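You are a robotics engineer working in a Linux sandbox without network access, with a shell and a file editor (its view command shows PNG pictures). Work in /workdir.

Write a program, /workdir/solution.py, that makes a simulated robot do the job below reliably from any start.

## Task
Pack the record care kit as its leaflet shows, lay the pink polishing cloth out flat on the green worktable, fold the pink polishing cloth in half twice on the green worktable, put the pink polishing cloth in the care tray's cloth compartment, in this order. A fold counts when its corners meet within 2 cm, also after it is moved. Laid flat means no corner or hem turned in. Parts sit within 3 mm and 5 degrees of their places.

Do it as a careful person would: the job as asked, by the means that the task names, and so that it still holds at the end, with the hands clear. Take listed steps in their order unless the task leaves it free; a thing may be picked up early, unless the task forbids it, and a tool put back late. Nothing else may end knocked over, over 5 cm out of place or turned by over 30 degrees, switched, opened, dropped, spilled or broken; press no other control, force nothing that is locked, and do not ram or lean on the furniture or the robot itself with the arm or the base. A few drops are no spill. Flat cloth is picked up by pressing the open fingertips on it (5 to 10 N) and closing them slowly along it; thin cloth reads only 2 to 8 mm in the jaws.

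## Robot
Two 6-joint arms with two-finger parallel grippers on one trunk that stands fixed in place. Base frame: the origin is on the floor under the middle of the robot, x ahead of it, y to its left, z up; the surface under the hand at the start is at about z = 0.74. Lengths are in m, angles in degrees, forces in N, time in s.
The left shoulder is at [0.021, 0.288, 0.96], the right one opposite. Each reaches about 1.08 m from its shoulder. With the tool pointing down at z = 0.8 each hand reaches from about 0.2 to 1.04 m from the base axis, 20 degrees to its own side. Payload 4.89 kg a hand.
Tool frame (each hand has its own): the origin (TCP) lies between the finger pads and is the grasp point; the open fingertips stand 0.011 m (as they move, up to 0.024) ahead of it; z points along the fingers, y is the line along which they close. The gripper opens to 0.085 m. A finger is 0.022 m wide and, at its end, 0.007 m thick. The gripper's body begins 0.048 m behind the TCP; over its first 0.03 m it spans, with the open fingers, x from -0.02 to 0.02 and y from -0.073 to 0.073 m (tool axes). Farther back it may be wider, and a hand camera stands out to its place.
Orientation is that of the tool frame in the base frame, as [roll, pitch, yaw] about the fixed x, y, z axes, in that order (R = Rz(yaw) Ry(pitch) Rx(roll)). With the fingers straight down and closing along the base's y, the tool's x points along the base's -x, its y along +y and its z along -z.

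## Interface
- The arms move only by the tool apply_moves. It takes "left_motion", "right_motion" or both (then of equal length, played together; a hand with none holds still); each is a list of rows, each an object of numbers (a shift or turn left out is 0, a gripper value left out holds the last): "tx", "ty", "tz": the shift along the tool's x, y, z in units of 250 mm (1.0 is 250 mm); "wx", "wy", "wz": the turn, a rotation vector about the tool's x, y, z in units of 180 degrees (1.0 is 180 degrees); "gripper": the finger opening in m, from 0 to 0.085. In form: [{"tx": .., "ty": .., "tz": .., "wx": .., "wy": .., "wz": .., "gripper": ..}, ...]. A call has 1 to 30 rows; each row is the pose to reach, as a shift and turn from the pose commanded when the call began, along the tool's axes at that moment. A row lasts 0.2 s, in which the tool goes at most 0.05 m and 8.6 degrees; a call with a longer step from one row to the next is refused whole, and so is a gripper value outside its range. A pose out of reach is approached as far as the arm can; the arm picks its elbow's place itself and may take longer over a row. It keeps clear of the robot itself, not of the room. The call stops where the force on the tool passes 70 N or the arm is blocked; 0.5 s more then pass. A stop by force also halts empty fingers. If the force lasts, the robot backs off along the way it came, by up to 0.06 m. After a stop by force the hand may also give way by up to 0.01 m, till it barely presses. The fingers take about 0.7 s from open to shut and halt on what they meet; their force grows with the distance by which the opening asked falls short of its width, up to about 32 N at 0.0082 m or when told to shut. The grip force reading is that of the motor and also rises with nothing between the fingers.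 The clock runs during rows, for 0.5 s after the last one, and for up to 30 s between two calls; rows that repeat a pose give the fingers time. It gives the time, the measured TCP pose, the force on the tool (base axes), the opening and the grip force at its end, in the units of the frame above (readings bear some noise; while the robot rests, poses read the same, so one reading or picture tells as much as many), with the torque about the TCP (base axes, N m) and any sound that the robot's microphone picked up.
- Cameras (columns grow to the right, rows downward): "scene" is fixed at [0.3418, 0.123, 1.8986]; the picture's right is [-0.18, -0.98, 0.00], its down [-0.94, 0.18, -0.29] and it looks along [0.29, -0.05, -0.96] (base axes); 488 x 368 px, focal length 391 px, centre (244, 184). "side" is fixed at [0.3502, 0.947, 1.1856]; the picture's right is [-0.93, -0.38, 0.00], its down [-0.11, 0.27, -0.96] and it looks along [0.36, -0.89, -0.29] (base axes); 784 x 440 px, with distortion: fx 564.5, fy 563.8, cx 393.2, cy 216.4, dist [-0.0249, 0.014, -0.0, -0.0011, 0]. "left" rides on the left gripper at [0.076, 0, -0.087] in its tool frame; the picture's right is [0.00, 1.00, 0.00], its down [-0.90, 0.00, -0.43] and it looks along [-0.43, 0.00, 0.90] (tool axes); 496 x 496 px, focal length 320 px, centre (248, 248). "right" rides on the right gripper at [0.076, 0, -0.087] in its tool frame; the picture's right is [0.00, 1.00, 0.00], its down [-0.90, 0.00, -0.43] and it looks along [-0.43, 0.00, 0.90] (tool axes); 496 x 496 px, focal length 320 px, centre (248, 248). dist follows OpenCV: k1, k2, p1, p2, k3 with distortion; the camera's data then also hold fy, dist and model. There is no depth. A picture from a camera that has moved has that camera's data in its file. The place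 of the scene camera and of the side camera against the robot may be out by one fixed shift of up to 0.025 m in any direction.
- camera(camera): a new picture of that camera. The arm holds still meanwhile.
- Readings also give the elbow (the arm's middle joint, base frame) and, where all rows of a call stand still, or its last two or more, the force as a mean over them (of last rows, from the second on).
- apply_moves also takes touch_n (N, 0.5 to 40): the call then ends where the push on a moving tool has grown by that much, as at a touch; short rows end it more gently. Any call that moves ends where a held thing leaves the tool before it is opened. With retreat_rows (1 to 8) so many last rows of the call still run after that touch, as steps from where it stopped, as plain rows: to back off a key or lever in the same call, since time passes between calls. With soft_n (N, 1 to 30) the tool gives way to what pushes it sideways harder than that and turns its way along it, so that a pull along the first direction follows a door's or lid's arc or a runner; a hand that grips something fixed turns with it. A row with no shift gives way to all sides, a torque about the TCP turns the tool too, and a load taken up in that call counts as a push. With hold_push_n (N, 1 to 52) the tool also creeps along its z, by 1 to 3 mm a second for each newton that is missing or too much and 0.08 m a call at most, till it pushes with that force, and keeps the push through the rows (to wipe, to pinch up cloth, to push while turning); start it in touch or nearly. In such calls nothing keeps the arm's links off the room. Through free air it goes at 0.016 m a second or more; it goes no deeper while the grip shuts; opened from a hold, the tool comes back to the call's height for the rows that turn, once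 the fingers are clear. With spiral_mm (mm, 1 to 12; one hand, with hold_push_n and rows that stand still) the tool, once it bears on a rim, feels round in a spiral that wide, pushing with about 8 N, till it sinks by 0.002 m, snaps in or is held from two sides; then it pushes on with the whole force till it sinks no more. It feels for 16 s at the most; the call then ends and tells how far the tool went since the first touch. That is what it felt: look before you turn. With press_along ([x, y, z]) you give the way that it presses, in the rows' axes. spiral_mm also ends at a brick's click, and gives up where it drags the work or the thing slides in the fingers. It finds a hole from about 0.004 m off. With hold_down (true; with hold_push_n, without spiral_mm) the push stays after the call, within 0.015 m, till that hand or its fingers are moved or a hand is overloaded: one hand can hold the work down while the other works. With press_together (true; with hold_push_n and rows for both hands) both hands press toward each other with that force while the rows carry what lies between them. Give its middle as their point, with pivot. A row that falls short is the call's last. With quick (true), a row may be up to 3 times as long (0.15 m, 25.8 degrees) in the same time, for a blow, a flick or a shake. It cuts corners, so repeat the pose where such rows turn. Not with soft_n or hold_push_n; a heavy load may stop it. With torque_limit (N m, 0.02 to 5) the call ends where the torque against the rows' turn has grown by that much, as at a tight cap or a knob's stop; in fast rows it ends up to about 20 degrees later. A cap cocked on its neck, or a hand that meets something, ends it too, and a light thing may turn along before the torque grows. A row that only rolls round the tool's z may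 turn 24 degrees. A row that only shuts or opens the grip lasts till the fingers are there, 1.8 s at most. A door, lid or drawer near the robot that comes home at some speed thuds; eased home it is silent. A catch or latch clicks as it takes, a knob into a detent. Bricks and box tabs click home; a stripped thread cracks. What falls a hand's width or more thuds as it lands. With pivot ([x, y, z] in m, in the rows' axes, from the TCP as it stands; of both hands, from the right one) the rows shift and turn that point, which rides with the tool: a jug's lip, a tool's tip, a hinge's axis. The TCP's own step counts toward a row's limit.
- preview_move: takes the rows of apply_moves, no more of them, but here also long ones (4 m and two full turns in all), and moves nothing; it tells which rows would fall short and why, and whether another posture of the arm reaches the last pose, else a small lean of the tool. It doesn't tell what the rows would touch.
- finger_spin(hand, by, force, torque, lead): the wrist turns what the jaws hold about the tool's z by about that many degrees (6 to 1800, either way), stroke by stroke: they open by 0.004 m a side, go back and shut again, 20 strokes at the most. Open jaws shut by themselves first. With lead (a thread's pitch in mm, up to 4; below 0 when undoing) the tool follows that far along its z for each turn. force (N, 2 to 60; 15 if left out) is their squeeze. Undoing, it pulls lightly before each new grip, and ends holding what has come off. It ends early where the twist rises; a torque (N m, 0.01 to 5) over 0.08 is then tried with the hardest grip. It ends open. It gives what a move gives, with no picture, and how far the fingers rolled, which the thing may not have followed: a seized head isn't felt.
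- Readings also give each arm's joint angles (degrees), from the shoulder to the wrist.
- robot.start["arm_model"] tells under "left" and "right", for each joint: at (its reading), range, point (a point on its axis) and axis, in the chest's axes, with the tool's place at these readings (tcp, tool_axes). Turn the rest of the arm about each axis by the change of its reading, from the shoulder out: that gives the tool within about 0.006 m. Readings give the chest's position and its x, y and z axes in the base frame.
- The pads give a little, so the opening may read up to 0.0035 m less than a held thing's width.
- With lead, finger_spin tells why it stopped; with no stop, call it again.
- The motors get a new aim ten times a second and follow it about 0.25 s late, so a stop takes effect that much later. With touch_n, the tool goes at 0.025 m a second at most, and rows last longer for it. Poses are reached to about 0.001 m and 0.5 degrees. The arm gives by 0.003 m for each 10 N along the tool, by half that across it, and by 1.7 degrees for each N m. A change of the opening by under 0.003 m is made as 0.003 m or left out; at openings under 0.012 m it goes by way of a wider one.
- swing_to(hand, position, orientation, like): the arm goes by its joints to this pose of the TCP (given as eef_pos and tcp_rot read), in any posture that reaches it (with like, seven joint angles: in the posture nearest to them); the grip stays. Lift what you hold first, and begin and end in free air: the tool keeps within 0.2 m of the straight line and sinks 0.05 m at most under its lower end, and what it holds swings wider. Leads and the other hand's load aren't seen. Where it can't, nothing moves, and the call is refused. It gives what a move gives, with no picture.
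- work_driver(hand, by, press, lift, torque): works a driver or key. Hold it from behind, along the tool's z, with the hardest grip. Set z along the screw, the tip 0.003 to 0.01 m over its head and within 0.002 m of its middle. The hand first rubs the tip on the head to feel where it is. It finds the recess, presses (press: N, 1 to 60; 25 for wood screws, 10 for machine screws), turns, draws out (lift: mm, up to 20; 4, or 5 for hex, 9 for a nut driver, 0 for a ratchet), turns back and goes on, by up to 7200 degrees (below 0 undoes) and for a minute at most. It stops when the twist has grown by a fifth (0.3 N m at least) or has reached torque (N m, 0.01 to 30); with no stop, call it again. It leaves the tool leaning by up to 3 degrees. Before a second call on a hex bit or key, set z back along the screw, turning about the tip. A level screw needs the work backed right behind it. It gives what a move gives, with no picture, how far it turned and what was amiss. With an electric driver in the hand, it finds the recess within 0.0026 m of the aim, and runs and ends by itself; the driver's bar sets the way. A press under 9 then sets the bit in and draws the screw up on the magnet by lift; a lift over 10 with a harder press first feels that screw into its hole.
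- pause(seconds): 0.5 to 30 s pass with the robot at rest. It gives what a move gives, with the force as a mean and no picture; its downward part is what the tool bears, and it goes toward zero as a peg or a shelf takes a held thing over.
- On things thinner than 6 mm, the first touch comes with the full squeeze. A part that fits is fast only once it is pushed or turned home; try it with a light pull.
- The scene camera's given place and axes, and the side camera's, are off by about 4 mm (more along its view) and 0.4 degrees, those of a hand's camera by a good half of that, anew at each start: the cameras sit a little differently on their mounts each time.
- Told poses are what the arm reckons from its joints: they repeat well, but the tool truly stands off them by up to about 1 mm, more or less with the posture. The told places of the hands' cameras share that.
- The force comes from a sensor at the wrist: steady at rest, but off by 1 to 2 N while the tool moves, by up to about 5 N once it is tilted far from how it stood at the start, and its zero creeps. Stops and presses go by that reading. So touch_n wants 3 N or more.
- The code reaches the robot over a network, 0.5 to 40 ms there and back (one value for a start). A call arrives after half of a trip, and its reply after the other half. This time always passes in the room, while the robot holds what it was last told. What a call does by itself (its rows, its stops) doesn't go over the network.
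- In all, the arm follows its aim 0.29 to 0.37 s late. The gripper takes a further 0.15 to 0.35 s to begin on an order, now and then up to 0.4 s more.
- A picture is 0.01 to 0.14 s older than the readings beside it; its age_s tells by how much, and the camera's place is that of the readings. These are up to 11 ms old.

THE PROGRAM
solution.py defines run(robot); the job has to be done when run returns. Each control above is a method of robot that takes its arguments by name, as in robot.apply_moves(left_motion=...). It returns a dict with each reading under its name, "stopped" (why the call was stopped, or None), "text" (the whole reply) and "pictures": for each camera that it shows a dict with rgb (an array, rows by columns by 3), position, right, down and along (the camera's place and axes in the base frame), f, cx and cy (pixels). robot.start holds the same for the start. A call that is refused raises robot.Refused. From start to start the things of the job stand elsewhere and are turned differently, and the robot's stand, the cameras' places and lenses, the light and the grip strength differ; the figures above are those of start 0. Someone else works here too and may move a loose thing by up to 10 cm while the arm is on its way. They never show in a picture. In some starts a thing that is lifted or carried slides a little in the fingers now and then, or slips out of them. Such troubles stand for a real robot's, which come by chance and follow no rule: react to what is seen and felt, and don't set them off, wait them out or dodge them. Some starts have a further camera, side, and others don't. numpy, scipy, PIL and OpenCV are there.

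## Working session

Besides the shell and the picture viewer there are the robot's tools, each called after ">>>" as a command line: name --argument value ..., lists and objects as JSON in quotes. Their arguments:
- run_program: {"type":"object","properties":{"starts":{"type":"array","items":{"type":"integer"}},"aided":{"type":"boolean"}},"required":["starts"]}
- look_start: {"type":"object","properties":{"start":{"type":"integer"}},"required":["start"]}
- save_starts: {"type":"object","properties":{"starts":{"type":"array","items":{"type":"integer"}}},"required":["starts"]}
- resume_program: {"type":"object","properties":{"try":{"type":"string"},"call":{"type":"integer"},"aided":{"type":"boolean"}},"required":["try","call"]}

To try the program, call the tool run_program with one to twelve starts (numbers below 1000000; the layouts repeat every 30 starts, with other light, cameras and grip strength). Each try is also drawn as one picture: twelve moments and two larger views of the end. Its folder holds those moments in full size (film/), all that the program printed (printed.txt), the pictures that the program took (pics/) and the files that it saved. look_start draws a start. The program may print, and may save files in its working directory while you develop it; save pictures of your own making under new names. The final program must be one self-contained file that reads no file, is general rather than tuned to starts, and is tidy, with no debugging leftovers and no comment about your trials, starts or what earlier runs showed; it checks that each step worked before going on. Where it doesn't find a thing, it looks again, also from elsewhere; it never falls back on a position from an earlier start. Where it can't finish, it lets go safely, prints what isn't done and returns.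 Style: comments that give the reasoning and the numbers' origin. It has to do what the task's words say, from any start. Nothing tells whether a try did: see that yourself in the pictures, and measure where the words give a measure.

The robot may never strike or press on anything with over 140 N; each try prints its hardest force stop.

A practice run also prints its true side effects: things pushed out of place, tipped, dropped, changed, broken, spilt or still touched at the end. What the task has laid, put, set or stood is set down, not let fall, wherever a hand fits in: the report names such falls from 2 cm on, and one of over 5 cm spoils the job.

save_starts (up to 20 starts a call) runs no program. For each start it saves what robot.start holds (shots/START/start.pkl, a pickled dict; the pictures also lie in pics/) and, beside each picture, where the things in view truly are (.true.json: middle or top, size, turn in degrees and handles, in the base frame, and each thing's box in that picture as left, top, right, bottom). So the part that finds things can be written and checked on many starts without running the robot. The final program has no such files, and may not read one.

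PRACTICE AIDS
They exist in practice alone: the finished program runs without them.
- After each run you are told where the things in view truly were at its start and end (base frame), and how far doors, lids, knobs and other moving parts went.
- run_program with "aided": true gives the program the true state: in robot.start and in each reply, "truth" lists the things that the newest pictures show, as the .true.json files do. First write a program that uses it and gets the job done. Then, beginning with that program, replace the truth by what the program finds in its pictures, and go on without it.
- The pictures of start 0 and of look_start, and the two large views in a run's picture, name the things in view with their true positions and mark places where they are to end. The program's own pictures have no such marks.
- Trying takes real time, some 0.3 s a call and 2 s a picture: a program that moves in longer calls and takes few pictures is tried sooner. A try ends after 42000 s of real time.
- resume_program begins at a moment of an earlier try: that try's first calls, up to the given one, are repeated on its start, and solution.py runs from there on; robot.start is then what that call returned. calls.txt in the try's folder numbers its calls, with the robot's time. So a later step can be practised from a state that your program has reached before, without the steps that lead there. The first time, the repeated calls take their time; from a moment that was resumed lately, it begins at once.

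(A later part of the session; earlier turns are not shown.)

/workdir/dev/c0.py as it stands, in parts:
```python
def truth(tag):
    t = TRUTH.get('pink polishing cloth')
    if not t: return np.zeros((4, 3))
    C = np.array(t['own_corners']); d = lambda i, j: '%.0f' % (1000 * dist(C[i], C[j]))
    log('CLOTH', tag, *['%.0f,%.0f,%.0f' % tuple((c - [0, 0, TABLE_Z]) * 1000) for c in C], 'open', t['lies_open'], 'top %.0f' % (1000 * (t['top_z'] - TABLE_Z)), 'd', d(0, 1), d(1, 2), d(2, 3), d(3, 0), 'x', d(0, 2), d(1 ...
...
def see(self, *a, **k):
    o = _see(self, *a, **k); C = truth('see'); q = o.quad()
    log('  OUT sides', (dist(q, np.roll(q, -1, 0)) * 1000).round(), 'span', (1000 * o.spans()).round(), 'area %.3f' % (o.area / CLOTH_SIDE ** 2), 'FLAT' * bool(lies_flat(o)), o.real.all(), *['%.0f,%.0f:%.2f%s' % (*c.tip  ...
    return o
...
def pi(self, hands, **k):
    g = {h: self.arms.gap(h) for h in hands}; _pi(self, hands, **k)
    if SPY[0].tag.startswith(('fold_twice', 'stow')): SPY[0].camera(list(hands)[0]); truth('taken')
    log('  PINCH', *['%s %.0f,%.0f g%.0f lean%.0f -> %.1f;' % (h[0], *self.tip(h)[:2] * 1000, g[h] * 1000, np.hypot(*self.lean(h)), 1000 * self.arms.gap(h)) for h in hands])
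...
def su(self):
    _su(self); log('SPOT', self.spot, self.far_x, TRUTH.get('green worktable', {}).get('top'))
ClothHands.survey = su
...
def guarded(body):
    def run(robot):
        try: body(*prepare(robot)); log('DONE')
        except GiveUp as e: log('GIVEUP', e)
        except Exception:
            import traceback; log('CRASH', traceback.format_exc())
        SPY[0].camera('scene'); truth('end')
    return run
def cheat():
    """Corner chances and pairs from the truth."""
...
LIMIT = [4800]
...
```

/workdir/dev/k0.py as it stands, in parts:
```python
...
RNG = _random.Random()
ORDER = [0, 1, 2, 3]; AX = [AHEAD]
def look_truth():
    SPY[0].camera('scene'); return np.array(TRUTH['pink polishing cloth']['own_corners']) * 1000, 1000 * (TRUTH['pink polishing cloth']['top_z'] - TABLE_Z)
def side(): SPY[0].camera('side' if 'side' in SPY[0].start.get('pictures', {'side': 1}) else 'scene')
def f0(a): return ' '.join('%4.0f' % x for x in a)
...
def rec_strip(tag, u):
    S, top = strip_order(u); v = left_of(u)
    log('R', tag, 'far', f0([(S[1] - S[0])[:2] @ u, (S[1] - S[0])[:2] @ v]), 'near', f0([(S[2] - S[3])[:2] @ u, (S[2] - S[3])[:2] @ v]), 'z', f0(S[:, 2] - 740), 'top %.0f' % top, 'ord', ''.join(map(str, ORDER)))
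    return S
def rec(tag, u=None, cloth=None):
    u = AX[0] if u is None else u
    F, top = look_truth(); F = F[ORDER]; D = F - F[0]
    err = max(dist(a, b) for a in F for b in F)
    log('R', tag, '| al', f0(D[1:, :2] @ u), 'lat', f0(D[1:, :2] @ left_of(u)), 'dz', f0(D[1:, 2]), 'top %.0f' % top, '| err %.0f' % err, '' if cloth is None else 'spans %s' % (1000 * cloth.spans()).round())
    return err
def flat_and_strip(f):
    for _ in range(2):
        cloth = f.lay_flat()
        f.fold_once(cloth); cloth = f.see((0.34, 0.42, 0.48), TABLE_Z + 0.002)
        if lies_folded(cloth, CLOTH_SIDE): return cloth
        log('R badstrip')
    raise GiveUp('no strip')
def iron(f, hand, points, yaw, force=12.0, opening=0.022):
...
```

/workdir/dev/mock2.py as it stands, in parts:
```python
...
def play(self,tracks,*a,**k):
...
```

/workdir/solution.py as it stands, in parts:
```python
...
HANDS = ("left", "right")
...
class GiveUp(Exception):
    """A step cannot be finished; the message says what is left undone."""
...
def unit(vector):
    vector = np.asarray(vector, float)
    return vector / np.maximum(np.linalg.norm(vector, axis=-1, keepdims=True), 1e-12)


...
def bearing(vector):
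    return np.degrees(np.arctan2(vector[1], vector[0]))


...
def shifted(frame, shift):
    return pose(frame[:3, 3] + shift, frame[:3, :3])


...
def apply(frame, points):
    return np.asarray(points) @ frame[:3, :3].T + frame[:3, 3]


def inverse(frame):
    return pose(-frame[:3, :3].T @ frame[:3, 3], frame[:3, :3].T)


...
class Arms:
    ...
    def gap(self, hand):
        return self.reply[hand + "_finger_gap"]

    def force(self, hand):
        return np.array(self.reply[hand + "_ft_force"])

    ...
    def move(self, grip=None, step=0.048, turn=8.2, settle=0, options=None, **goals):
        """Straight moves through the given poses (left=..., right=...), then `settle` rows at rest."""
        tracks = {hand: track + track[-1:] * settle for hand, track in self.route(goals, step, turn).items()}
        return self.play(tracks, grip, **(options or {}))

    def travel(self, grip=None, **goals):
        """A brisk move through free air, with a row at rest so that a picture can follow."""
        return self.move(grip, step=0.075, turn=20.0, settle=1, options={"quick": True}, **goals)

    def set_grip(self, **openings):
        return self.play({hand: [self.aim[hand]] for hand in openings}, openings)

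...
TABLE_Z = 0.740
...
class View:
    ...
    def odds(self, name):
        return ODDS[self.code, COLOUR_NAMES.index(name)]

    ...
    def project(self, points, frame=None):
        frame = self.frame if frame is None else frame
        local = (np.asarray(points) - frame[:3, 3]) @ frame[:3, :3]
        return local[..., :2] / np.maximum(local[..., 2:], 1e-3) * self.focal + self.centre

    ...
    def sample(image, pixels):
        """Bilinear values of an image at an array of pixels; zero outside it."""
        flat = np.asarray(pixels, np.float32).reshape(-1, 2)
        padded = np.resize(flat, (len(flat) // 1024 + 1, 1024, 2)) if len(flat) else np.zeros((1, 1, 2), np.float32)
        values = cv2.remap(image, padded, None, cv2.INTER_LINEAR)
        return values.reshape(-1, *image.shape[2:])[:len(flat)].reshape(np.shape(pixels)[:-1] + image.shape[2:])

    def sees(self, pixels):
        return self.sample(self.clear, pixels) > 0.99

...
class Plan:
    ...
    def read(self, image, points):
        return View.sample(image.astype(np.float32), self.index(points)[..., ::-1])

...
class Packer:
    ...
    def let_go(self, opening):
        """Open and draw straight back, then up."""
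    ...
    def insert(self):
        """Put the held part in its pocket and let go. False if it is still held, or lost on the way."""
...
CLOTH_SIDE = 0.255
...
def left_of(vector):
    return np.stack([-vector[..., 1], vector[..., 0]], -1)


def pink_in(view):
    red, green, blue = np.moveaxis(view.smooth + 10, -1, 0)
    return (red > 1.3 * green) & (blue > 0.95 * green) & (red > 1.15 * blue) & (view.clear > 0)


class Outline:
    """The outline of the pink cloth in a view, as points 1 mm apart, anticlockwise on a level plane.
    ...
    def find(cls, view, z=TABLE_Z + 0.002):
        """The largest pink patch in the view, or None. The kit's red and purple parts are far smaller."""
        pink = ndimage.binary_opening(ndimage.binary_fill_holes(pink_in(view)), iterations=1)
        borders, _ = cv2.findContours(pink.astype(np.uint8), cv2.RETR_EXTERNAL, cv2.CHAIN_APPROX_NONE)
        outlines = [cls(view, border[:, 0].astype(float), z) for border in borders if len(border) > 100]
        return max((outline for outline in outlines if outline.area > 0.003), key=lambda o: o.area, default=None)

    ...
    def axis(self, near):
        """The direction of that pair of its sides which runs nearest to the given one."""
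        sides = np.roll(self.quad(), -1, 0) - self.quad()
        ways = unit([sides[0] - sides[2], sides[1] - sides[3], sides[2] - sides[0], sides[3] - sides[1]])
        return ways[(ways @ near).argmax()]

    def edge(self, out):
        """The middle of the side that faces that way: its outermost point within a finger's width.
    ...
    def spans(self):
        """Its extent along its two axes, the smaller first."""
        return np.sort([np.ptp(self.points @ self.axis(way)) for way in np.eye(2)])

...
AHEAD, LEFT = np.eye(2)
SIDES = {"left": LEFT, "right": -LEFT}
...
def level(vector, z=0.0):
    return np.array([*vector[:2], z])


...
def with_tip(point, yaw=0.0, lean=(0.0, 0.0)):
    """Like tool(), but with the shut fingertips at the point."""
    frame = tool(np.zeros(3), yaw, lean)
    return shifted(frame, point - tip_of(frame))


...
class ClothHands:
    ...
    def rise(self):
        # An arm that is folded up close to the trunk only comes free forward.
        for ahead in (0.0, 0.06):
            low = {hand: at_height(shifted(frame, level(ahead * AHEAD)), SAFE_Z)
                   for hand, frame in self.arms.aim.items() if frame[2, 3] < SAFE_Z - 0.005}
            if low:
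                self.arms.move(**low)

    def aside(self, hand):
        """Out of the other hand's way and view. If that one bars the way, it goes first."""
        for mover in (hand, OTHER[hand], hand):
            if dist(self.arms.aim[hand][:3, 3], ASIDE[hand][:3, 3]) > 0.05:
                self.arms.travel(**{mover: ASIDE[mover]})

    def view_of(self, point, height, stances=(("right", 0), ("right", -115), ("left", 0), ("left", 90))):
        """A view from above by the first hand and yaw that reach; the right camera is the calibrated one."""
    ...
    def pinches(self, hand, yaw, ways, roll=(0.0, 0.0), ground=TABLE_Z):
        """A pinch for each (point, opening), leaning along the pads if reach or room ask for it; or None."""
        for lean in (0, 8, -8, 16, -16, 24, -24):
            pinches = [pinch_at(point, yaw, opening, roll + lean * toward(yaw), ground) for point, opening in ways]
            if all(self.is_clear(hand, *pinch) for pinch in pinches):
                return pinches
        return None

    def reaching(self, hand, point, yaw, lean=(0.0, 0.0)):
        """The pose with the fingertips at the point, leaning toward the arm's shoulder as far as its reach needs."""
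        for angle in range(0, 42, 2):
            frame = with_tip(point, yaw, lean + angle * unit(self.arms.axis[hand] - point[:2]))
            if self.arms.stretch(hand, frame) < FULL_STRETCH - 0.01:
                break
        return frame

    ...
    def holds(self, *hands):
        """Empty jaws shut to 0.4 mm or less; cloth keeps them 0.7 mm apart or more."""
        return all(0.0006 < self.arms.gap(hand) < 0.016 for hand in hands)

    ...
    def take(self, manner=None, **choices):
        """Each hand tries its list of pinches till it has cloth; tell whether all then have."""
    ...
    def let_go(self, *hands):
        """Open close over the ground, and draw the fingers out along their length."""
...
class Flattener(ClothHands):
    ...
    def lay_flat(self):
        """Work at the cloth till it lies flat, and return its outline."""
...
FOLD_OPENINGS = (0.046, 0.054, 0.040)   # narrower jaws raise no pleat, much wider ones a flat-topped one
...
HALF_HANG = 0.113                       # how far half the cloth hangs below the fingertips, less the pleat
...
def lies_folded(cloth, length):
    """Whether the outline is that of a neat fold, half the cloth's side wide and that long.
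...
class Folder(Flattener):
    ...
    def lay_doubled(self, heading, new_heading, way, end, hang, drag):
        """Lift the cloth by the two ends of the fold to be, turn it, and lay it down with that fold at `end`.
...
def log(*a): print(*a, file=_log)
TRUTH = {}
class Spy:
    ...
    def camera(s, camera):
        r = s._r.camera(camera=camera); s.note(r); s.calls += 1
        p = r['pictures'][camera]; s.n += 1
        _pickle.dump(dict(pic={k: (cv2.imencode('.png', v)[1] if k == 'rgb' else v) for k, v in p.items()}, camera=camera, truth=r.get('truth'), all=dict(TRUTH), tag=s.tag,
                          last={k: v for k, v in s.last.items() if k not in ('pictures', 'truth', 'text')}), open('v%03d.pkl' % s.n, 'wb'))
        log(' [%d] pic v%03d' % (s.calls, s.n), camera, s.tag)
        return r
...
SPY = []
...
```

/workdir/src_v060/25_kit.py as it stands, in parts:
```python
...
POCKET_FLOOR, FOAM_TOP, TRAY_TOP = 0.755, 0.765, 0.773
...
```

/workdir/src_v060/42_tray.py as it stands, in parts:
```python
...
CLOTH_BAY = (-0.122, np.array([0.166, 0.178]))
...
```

View /tmp/m.png

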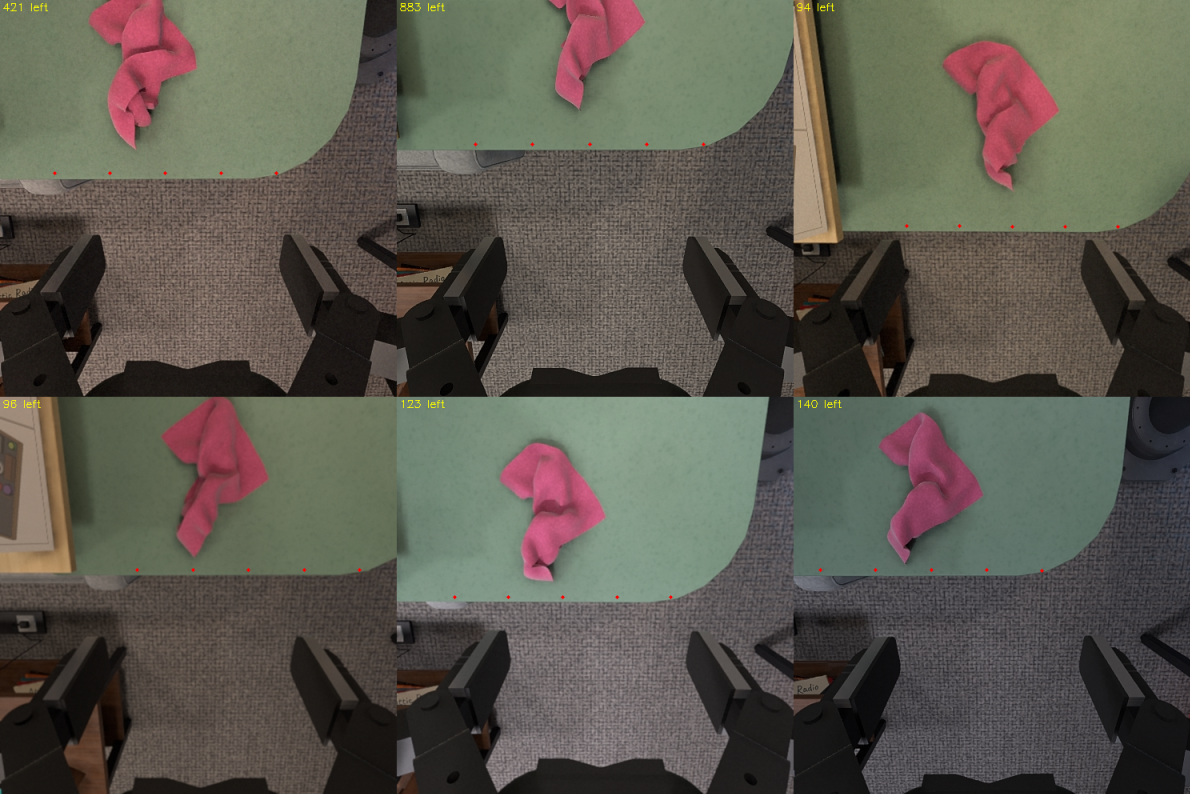

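```bash
cd /workdir; cat > dev/k2.py <<'E'
LIMIT[0] = 900
cheat()
def brink(view, xs=np.arange(0.50, 0.70, 0.005)):
    ys = np.arange(0.25, 0.80, 0.001)
    P = np.stack(np.broadcast_arrays(xs[:, None], ys[None], TABLE_Z), -1); px = view.project(P)
    g = view.sample(view.odds('table'), px) > 0.5; seen = view.sees(px)
    drop = ndimage.uniform_filter1d(g[:, :-20] & ~g[:, 20:] & seen[:, 20:], 1)
    out = [ys[np.flatnonzero(row)[-1]] for row, s, p in zip(g, seen, view.sample(pink_in(view).astype('f4'), px)) if row.any() and s[min(np.flatnonzero(row)[-1] + 8, len(ys) - 1)] and not p[np.flatnonzero(row)[-1]:].any()]
    return np.percentile(out, 70) if out else None
def strip_at_edge(f, over):
    T = TRUTH['green worktable']['top']; ye = T[1] + 0.70
    for _ in range(2):
        cloth = f.lay_flat(); SPY[0].tag = 'fold_once'
        outs = {hand: cloth.axis(s) for hand, s in SIDES.items()}; heading = bearing(outs['left'])
        points = {hand: cloth.edge(out) - 0.010 * out for hand, out in outs.items()}
        if f.take(**{hand: f.pinches(hand, heading, [(points[hand], o) for o in FOLD_OPENINGS]) for hand in HANDS}):
            f.lay_doubled(heading, 90, -AHEAD, np.array([max(0.48, T[0] - 0.24), ye + over - CLOTH_SIDE / 2]), HALF_HANG, drag=0.075)
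            log('R leans', *[f.lean(h).round() for h in HANDS], 'heading %.0f' % heading)
        f.let_go(*HANDS); f.rise(); f.aside('right')
        view = f.view_of(f.place, 0.34, [('left', 0)]); cloth = Outline.find(view); truth('strip')
        b = brink(view)
        log('R strip spans', (1000 * cloth.spans()).round(), 'brink %.0f' % (1000 * (b - ye) if b else 99), 'over %.0f' % (1000 * (cloth.edge(LEFT)[1] - ye)), 'axis %.0f' % bearing(cloth.axis(LEFT)))
        rec_strip('strip', LEFT); side()
        if lies_folded(cloth, CLOTH_SIDE): return cloth, ye
        log('R badstrip')
    raise GiveUp('no strip')
def end_middle(cloth, out):
    back = cloth.points @ out; v = left_of(out); near = cloth.points[abs(back.max() - back - 0.05) < 0.015] @ v
    mid = (near.min() + near.max()) / 2
    return mid * v + out * back[abs(cloth.points @ v - mid) < 0.011].max()
def clamp(f, x, ye, out, lean=55, opening=0.06, beyond=0.004, z=0.007):
    tip = np.array([x, ye + beyond, TABLE_Z + z]); yaw = bearing(out) - 90
    frame = with_tip(tip, yaw, lean * out)
    f.rise()
    ok = f.arms.travel(grip={'left': opening}, left=shifted(frame, level(0.06 * out, 0.14)))
    ok = ok and f.arms.move(left=[shifted(frame, level(0.06 * out, 0.0))], settle=1) and f.arms.move(left=frame, step=0.015, settle=1)
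    SPY[0].camera('left')
    f.arms.play({'left': [f.arms.aim['left']] * 6}, {'left': [0.045, 0.030, 0.016, 0.0, None, None]})
    SPY[0].camera('left'); side()
    log('R clamp', ok, 'gap %.1f' % (1000 * f.arms.gap('left')), f.arms.force('left'))
def arc(f, start, end, height, lean0, lean1, yaw, z0=0.012, z1=0.012, overshoot=0.0):
    way = unit(end - start); path = []
    for a in np.linspace(0, np.pi, 11)[1:]:
        s = (1 - np.cos(a)) / 2
        p = start + s * (end - start) + overshoot * way * np.sin(a) ** 0.5 * s ** 3 if a < 3.1 else end
        lean = np.interp(s, (0, 0.35, 0.85, 1), (-lean0, 0, lean1, lean1))
        path.append(with_tip(level(p, TABLE_Z + z0 + s * (z1 - z0) + height * np.sin(a)), yaw, lean * way))
    return f.arms.move(step=0.03, settle=1, left=path)
def relay(f, x, ye, over, length, lean=45):
    """Hang the strip beyond the edge, and draw it on to the table."""
    end = np.array([x, ye + over - length])
    here = f.tip('left')
    path = [with_tip(np.array([here[0], here[1], TABLE_Z + 0.12]), 0, 0.5 * f.lean('left')), with_tip(np.array([x, ye + 0.03, TABLE_Z + length + 0.02]), 0), with_tip(np.array([x, ye + 0.05, TABLE_Z + length + 0.02]), 0),
            with_tip(np.array([x, ye + 0.05, TABLE_Z + length - over - 0.06]), 0)]
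    f.arms.move(step=0.04, settle=2, left=path); rec('hang', LEFT); side()
    R = length - over
    path = [with_tip(np.array([x, ye - r * np.cos(np.radians(a)), TABLE_Z + max(0.012, r * np.sin(np.radians(a)))]), 0, [0, -l]) for a, r, l in ((90, R - 0.06, 10), (65, R - 0.055, 25), (45, R - 0.05, 35), (28, R - 0.045, lean), (14, R - 0.035, lean), (4, R - 0.02, lean), (0, R, lean))]
    f.arms.move(step=0.025, settle=1, left=path)
    return end
def body(r, f):
    over = RNG.choice([0.025, 0.035]); side_shift = RNG.choice([0.0, 0.015])
    log('R VAR', over, side_shift)
    cloth, ye = strip_at_edge(f, over); SPY[0].tag = 'fold_twice'; AX[0] = LEFT
    out = cloth.axis(LEFT); m = end_middle(cloth, out); far = end_middle(cloth, -out)
    x = m[0] + side_shift
    clamp(f, x, ye, out); S = rec_strip('clamped', LEFT)
    if not f.holds('left'): raise GiveUp('no clamp')
    tip = f.tip('left')[:2]; bite = (m - tip) @ out + 0.003; log('R bite %.0f' % (1000 * bite))
    arc(f, tip, far + side_shift * AHEAD + bite * out, 0.07, 55, 45, bearing(out) - 90); rec('A'); side(); SPY[0].camera('left')
    length = CLOTH_SIDE - bite
    trials = [(0.07, 0.0), (0.05, 0.0), (0.09, 0.0), (0.07, 0.025)]; RNG.shuffle(trials)
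    for height, overshoot in trials[:3]:
        start = relay(f, x, ye, 0.03, length); S = look_truth()[0][ORDER]; log('R relaid', f0(S[:, 1] - 1000 * ye), 'x', f0(S[:, 0] - 1000 * x), 'z', f0(S[:, 2] - 740))
        arc(f, start, np.array([x, ye + 0.03 - bite]), height, 45, 55, 0, z1=0.010, overshoot=overshoot); rec('B %.0f %.0f' % (1000 * height, 1000 * overshoot)); side()
        if not f.holds('left'): raise GiveUp('lost')
    SPY[0].camera('left')
    f.arms.set_grip(left=0.022); f.arms.move(step=0.02, left=shifted(f.arms.aim['left'], level(0.05 * LEFT, 0.01)))
    view = f.view_of([x, ye - 0.03], 0.30, [('left', 0)]); cloth = Outline.find(view); truth('quarter'); rec('free', cloth=cloth); side()
    SPY[0].tag = 'stow'
    out = cloth.axis(LEFT); m = end_middle(cloth, out); x = m[0]
    clamp(f, x, ye, out); rec('clamped'); bite = (m - f.tip('left')[:2]) @ out + 0.003
    H = 0.13 - bite
    way = unit(f.bench.tray[:2, 3] - f.bay); way = way * np.sign(way @ LEFT); yaw = bearing(way) - 90
    f.arms.move(step=0.025, settle=2, left=[with_tip(np.array([x, ye - 0.02, TABLE_Z + 0.07]), 0, [0, 30]), with_tip(np.array([x, ye - 0.07, TABLE_Z + H + 0.05]), 0)]); rec('hang'); side()
    land = f.bay - 0.062 * way
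    f.arms.move(step=0.035, settle=3, left=f.reaching('left', level(land - 0.01 * way, POCKET_FLOOR + H + 0.035), yaw)); rec('over'); side()
    end = f.bay + (0.067 - bite) * way
    path = [f.reaching('left', level(land + (end - land) * (1 - h ** 2), POCKET_FLOOR + 0.010 + (H - 0.010) * h), yaw, 35 * min(1, 1.5 - 1.5 * h) * way) for h in np.linspace(1, 0, 9)]
    ok = f.arms.move(step=0.02, settle=1, left=path); rec('down %s' % ok); SPY[0].camera('left'); side()
    f.let_go('left'); f.place = f.bay
    cloth = f.see((0.30, 0.40), POCKET_FLOOR + 0.004); rec('stowed', LEFT, cloth)
    P = apply(inverse(f.bench.tray), np.insert(cloth.points, 2, 0, axis=1)) - [CLOTH_BAY[0], 0, 0]; log('R inbay', (1000 * P[:, :2].min(0)).round(), (1000 * P[:, :2].max(0)).round())
run = guarded(body)
E
dev/build.sh dev/c0.py dev/k0.py dev/k2.py; python -c "import ast;ast.parse(open('solution.py').read())"; cat dev/mock2.py | head -60; grep -n "CLOTH_BAY\|FOAM_BAY\|TRAY_SIZE" src/25_kit.py src/42_tray.py src/32_parts.py | head -5
```

```text
"""Dry run of the cloth code on drawn pictures: python dev/mock2.py [start]"""
import sys,os,runpy,numpy as np,cv2
sys.path.insert(0,'/workdir/dev'); from mock import *
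n=int(sys.argv[1]) if len(sys.argv)>1 else 0; r=Robot(n); T={t['name']:t for t in r.truth}; os.makedirs('/tmp/mock',exist_ok=True); os.chdir('/tmp/mock')
G=runpy.run_path('/workdir/solution.py'); G=G['run'].__globals__
tx,ty=T['green worktable']['top'][:2]; C=np.array(T['pink polishing cloth']['own_corners'])[:,:2]
d=G['unit'](C[2]-C[3]); l=G['left_of'](d); a=C[3]; b=C[2]
shape=[np.array([a,a+.07*d-.0*l-.05*l, (a+b)/2-.04*l, b-.05*d-.05*l, b, b-.05*d+.05*l,(a+b)/2+.16*l,a+.05*d+.07*l])]
def cam(s,camera):
    p=dict(s.start['pictures'].get(camera,s.start['pictures']['scene']))
    if camera in s.p:
        R=s.R[camera]; p.update(position=s.p[camera]+R@[.076,0,-.087],right=R[:,1],down=R@[-.903,0,-.43],along=R@[-.43,0,.903])
        V=G['View'](p); im=np.zeros((496,496,3),'u1')+90
        P=V.on_plane(np.dstack(np.meshgrid(np.arange(496),np.arange(496))),.74)
        im[(P[...,0]>tx-.32)&(P[...,0]<tx+.27)&(abs(P[...,1]-ty)<.69)]=(117,136,114); im[(P[...,0]>tx-.29)&(P[...,0]<tx+.06)&(abs(P[...,1]-ty)<.2)]=(168,148,123)
        cv2.fillPoly(im,[V.project(np.insert(shape[0],2,.759 if shape[0][:,1].mean()<ty+.2 else .742,axis=1)).clip(-3000,3000).round().astype('i4')],(135,60,80)); p['rgb']=im
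    return dict(pictures={camera:p},truth=s.truth,stopped=None,text='')
Robot.camera=cam
def ts(self): self.packed=list(G["KIT"]); self.tray=G['pose']([*T['record care tray']['centre'][:2],0],G['spin'](G['UP'],T['record care tray']['yaw']))
G['Bench'].take_stock=ts; G['Bench'].track_tray=lambda s,*a: True
sq=np.array([[-1,-1],[1,-1],[1,1],[-1,1.]])
def after(cls,name,f):
    g=getattr(cls,name)
    def h(self,*a,**k): x=g(self,*a,**k); shape[0]=f(self,*a); return x
    setattr(cls,name,h)
def pulled(s,c,*a):
    a=s.landing; d=G['unit'](C[2]-a); l=G['left_of'](d); b=a+.25*d
    return np.array([a,a+.05*d-.05*l,b-.05*d-.05*l,b,b-.05*d+.05*l,(a+b)/2+.16*l,a+.05*d+.05*l])
F=G['Folder']; R=lambda a:G['spin'](G['UP'],a)[:2,:2].T; W=[0]
def wiped(s,*a): W[0]+=1; return s.spot+sq*([.118,.122] if W[0]<4 else .128)
after(F,'pull',pulled); after(F,'smooth',wiped); after(F,'spread',wiped); after(F,'fold_once',lambda s,*a:s.place+(sq*[.128,.064])@R(15)); after(F,'stow',lambda s,*a:s.place+sq*.064); after(F,'fold_twice',lambda s,*a:s.place+sq*.064@R(15))
ST=[]; MS=[]; HD=[1]; pl=G['Arms'].play
def play(self,tracks,*a,**k):
    for h,t in tracks.items():
        m=max(self.stretch(h,f) for f in t); ST.append(round(m,3))
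        if m>.99: G['log']('OVERSTRETCH',h,m)
    if G['SPY'][0].tag.startswith('fold_twice'):
        from scipy.spatial import cKDTree
        n=len(next(iter(tracks.values()))); gr=(a[0] if a else k.get('grip')) or {}
        for i in range(n):
            P=[G['apply'](tracks[h][i] if h in tracks else self.aim[h],G['hand_points'](round(max(self.gap(h),gr[h] if isinstance(gr.get(h),float) else 0),3))) for h in ('left','right')]
            HD.append(cKDTree(P[0]).query(P[1])[0].min()); MS.extend(round(self.stretch(h,t[i]),2) for h,t in tracks.items())
        G['log']('HD',round(min(HD[-n:]),3))
    return pl(self,tracks,*a,**k)
G['Arms'].play=play
os.environ['NOPACK']='1'; G['run'](r); print(n,'sim time',round(r.t),'max stretch',max(ST))
print('min stretch',min(MS),'least hand distance',round(min(HD),3))
src/25_kit.py:8:TRAY_SIZE = np.array([0.420, 0.190])
src/42_tray.py:6:FOAM_BAY = (0.084, np.array([0.238, 0.178]))
src/42_tray.py:7:CLOTH_BAY = (-0.122, np.array([0.166, 0.178]))
src/42_tray.py:14:    for x, size in (FOAM_BAY, CLOTH_BAY):
src/42_tray.py:77:    drawing = np.where(outside(TRAY_SIZE, stencil.points) < 0, 1.5, 0.0)
```

```bash
cd /workdir; sed -i "s/^ST=\[\]; MS/after(F,'lay_doubled',lambda s,*a:s.place+sq*[.064,.128]); ST=[]; MS/; s/<.69)\]/<.70)]/" dev/mock2.py; for n in 1 4; do python dev/mock2.py $n; grep -E '^R |GIVEUP|CRASH|Error|OVERS|line ' /tmp/mock/log.txt | cut -c1-150 | grep -v '| al' ; done
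```

```text
1 sim time 217 max stretch 0.938
min stretch 0.48 least hand distance 0.305
R VAR 0.025 0.015
R leans [-30.  -0.] [-30.  -0.] heading 90
R strip spans [128. 257.] brink 0 over 26 axis 90
R strip far -102   12 near  -66 -171 z   20    1    1    1 top 56 ord 0123
R clamp True gap 1.6 [0. 0. 0.]
R clamped far -102   12 near  -66 -171 z   20    1    1    1 top 56 ord 0123
R bite 25
R relaid  -54 -156 -251 -185 x  207  195  275  104 z   20    1    1    1
R relaid  -54 -156 -251 -185 x  207  195  275  104 z   20    1    1    1
R relaid  -54 -156 -251 -185 x  207  195  275  104 z   20    1    1    1
R clamp True gap 1.6 [0. 0. 0.]
R inbay [-616. -199.] [-370.  -75.]
4 sim time 219 max stretch 0.975
min stretch 0.47 least hand distance 0.416
R VAR 0.035 0.015
R leans [-30.  -0.] [-30. -16.] heading 90
R strip spans [128. 257.] brink 0 over 36 axis 90
R strip far -103   -6 near  -68 -196 z   13    1    1    1 top 64 ord 0123
R clamp True gap 1.6 [0. 0. 0.]
R clamped far -103   -6 near  -68 -196 z   13    1    1    1 top 64 ord 0123
R bite 35
R relaid  -81 -184 -288 -220 x   64   70  186  -10 z   13    1    1    1
R relaid  -81 -184 -288 -220 x   64   70  186  -10 z   13    1    1    1
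R relaid  -81 -184 -288 -220 x   64   70  186  -10 z   13    1    1    1
R clamp True gap 1.6 [0. 0. 0.]
R inbay [-625.  -99.] [-379.   24.]
```

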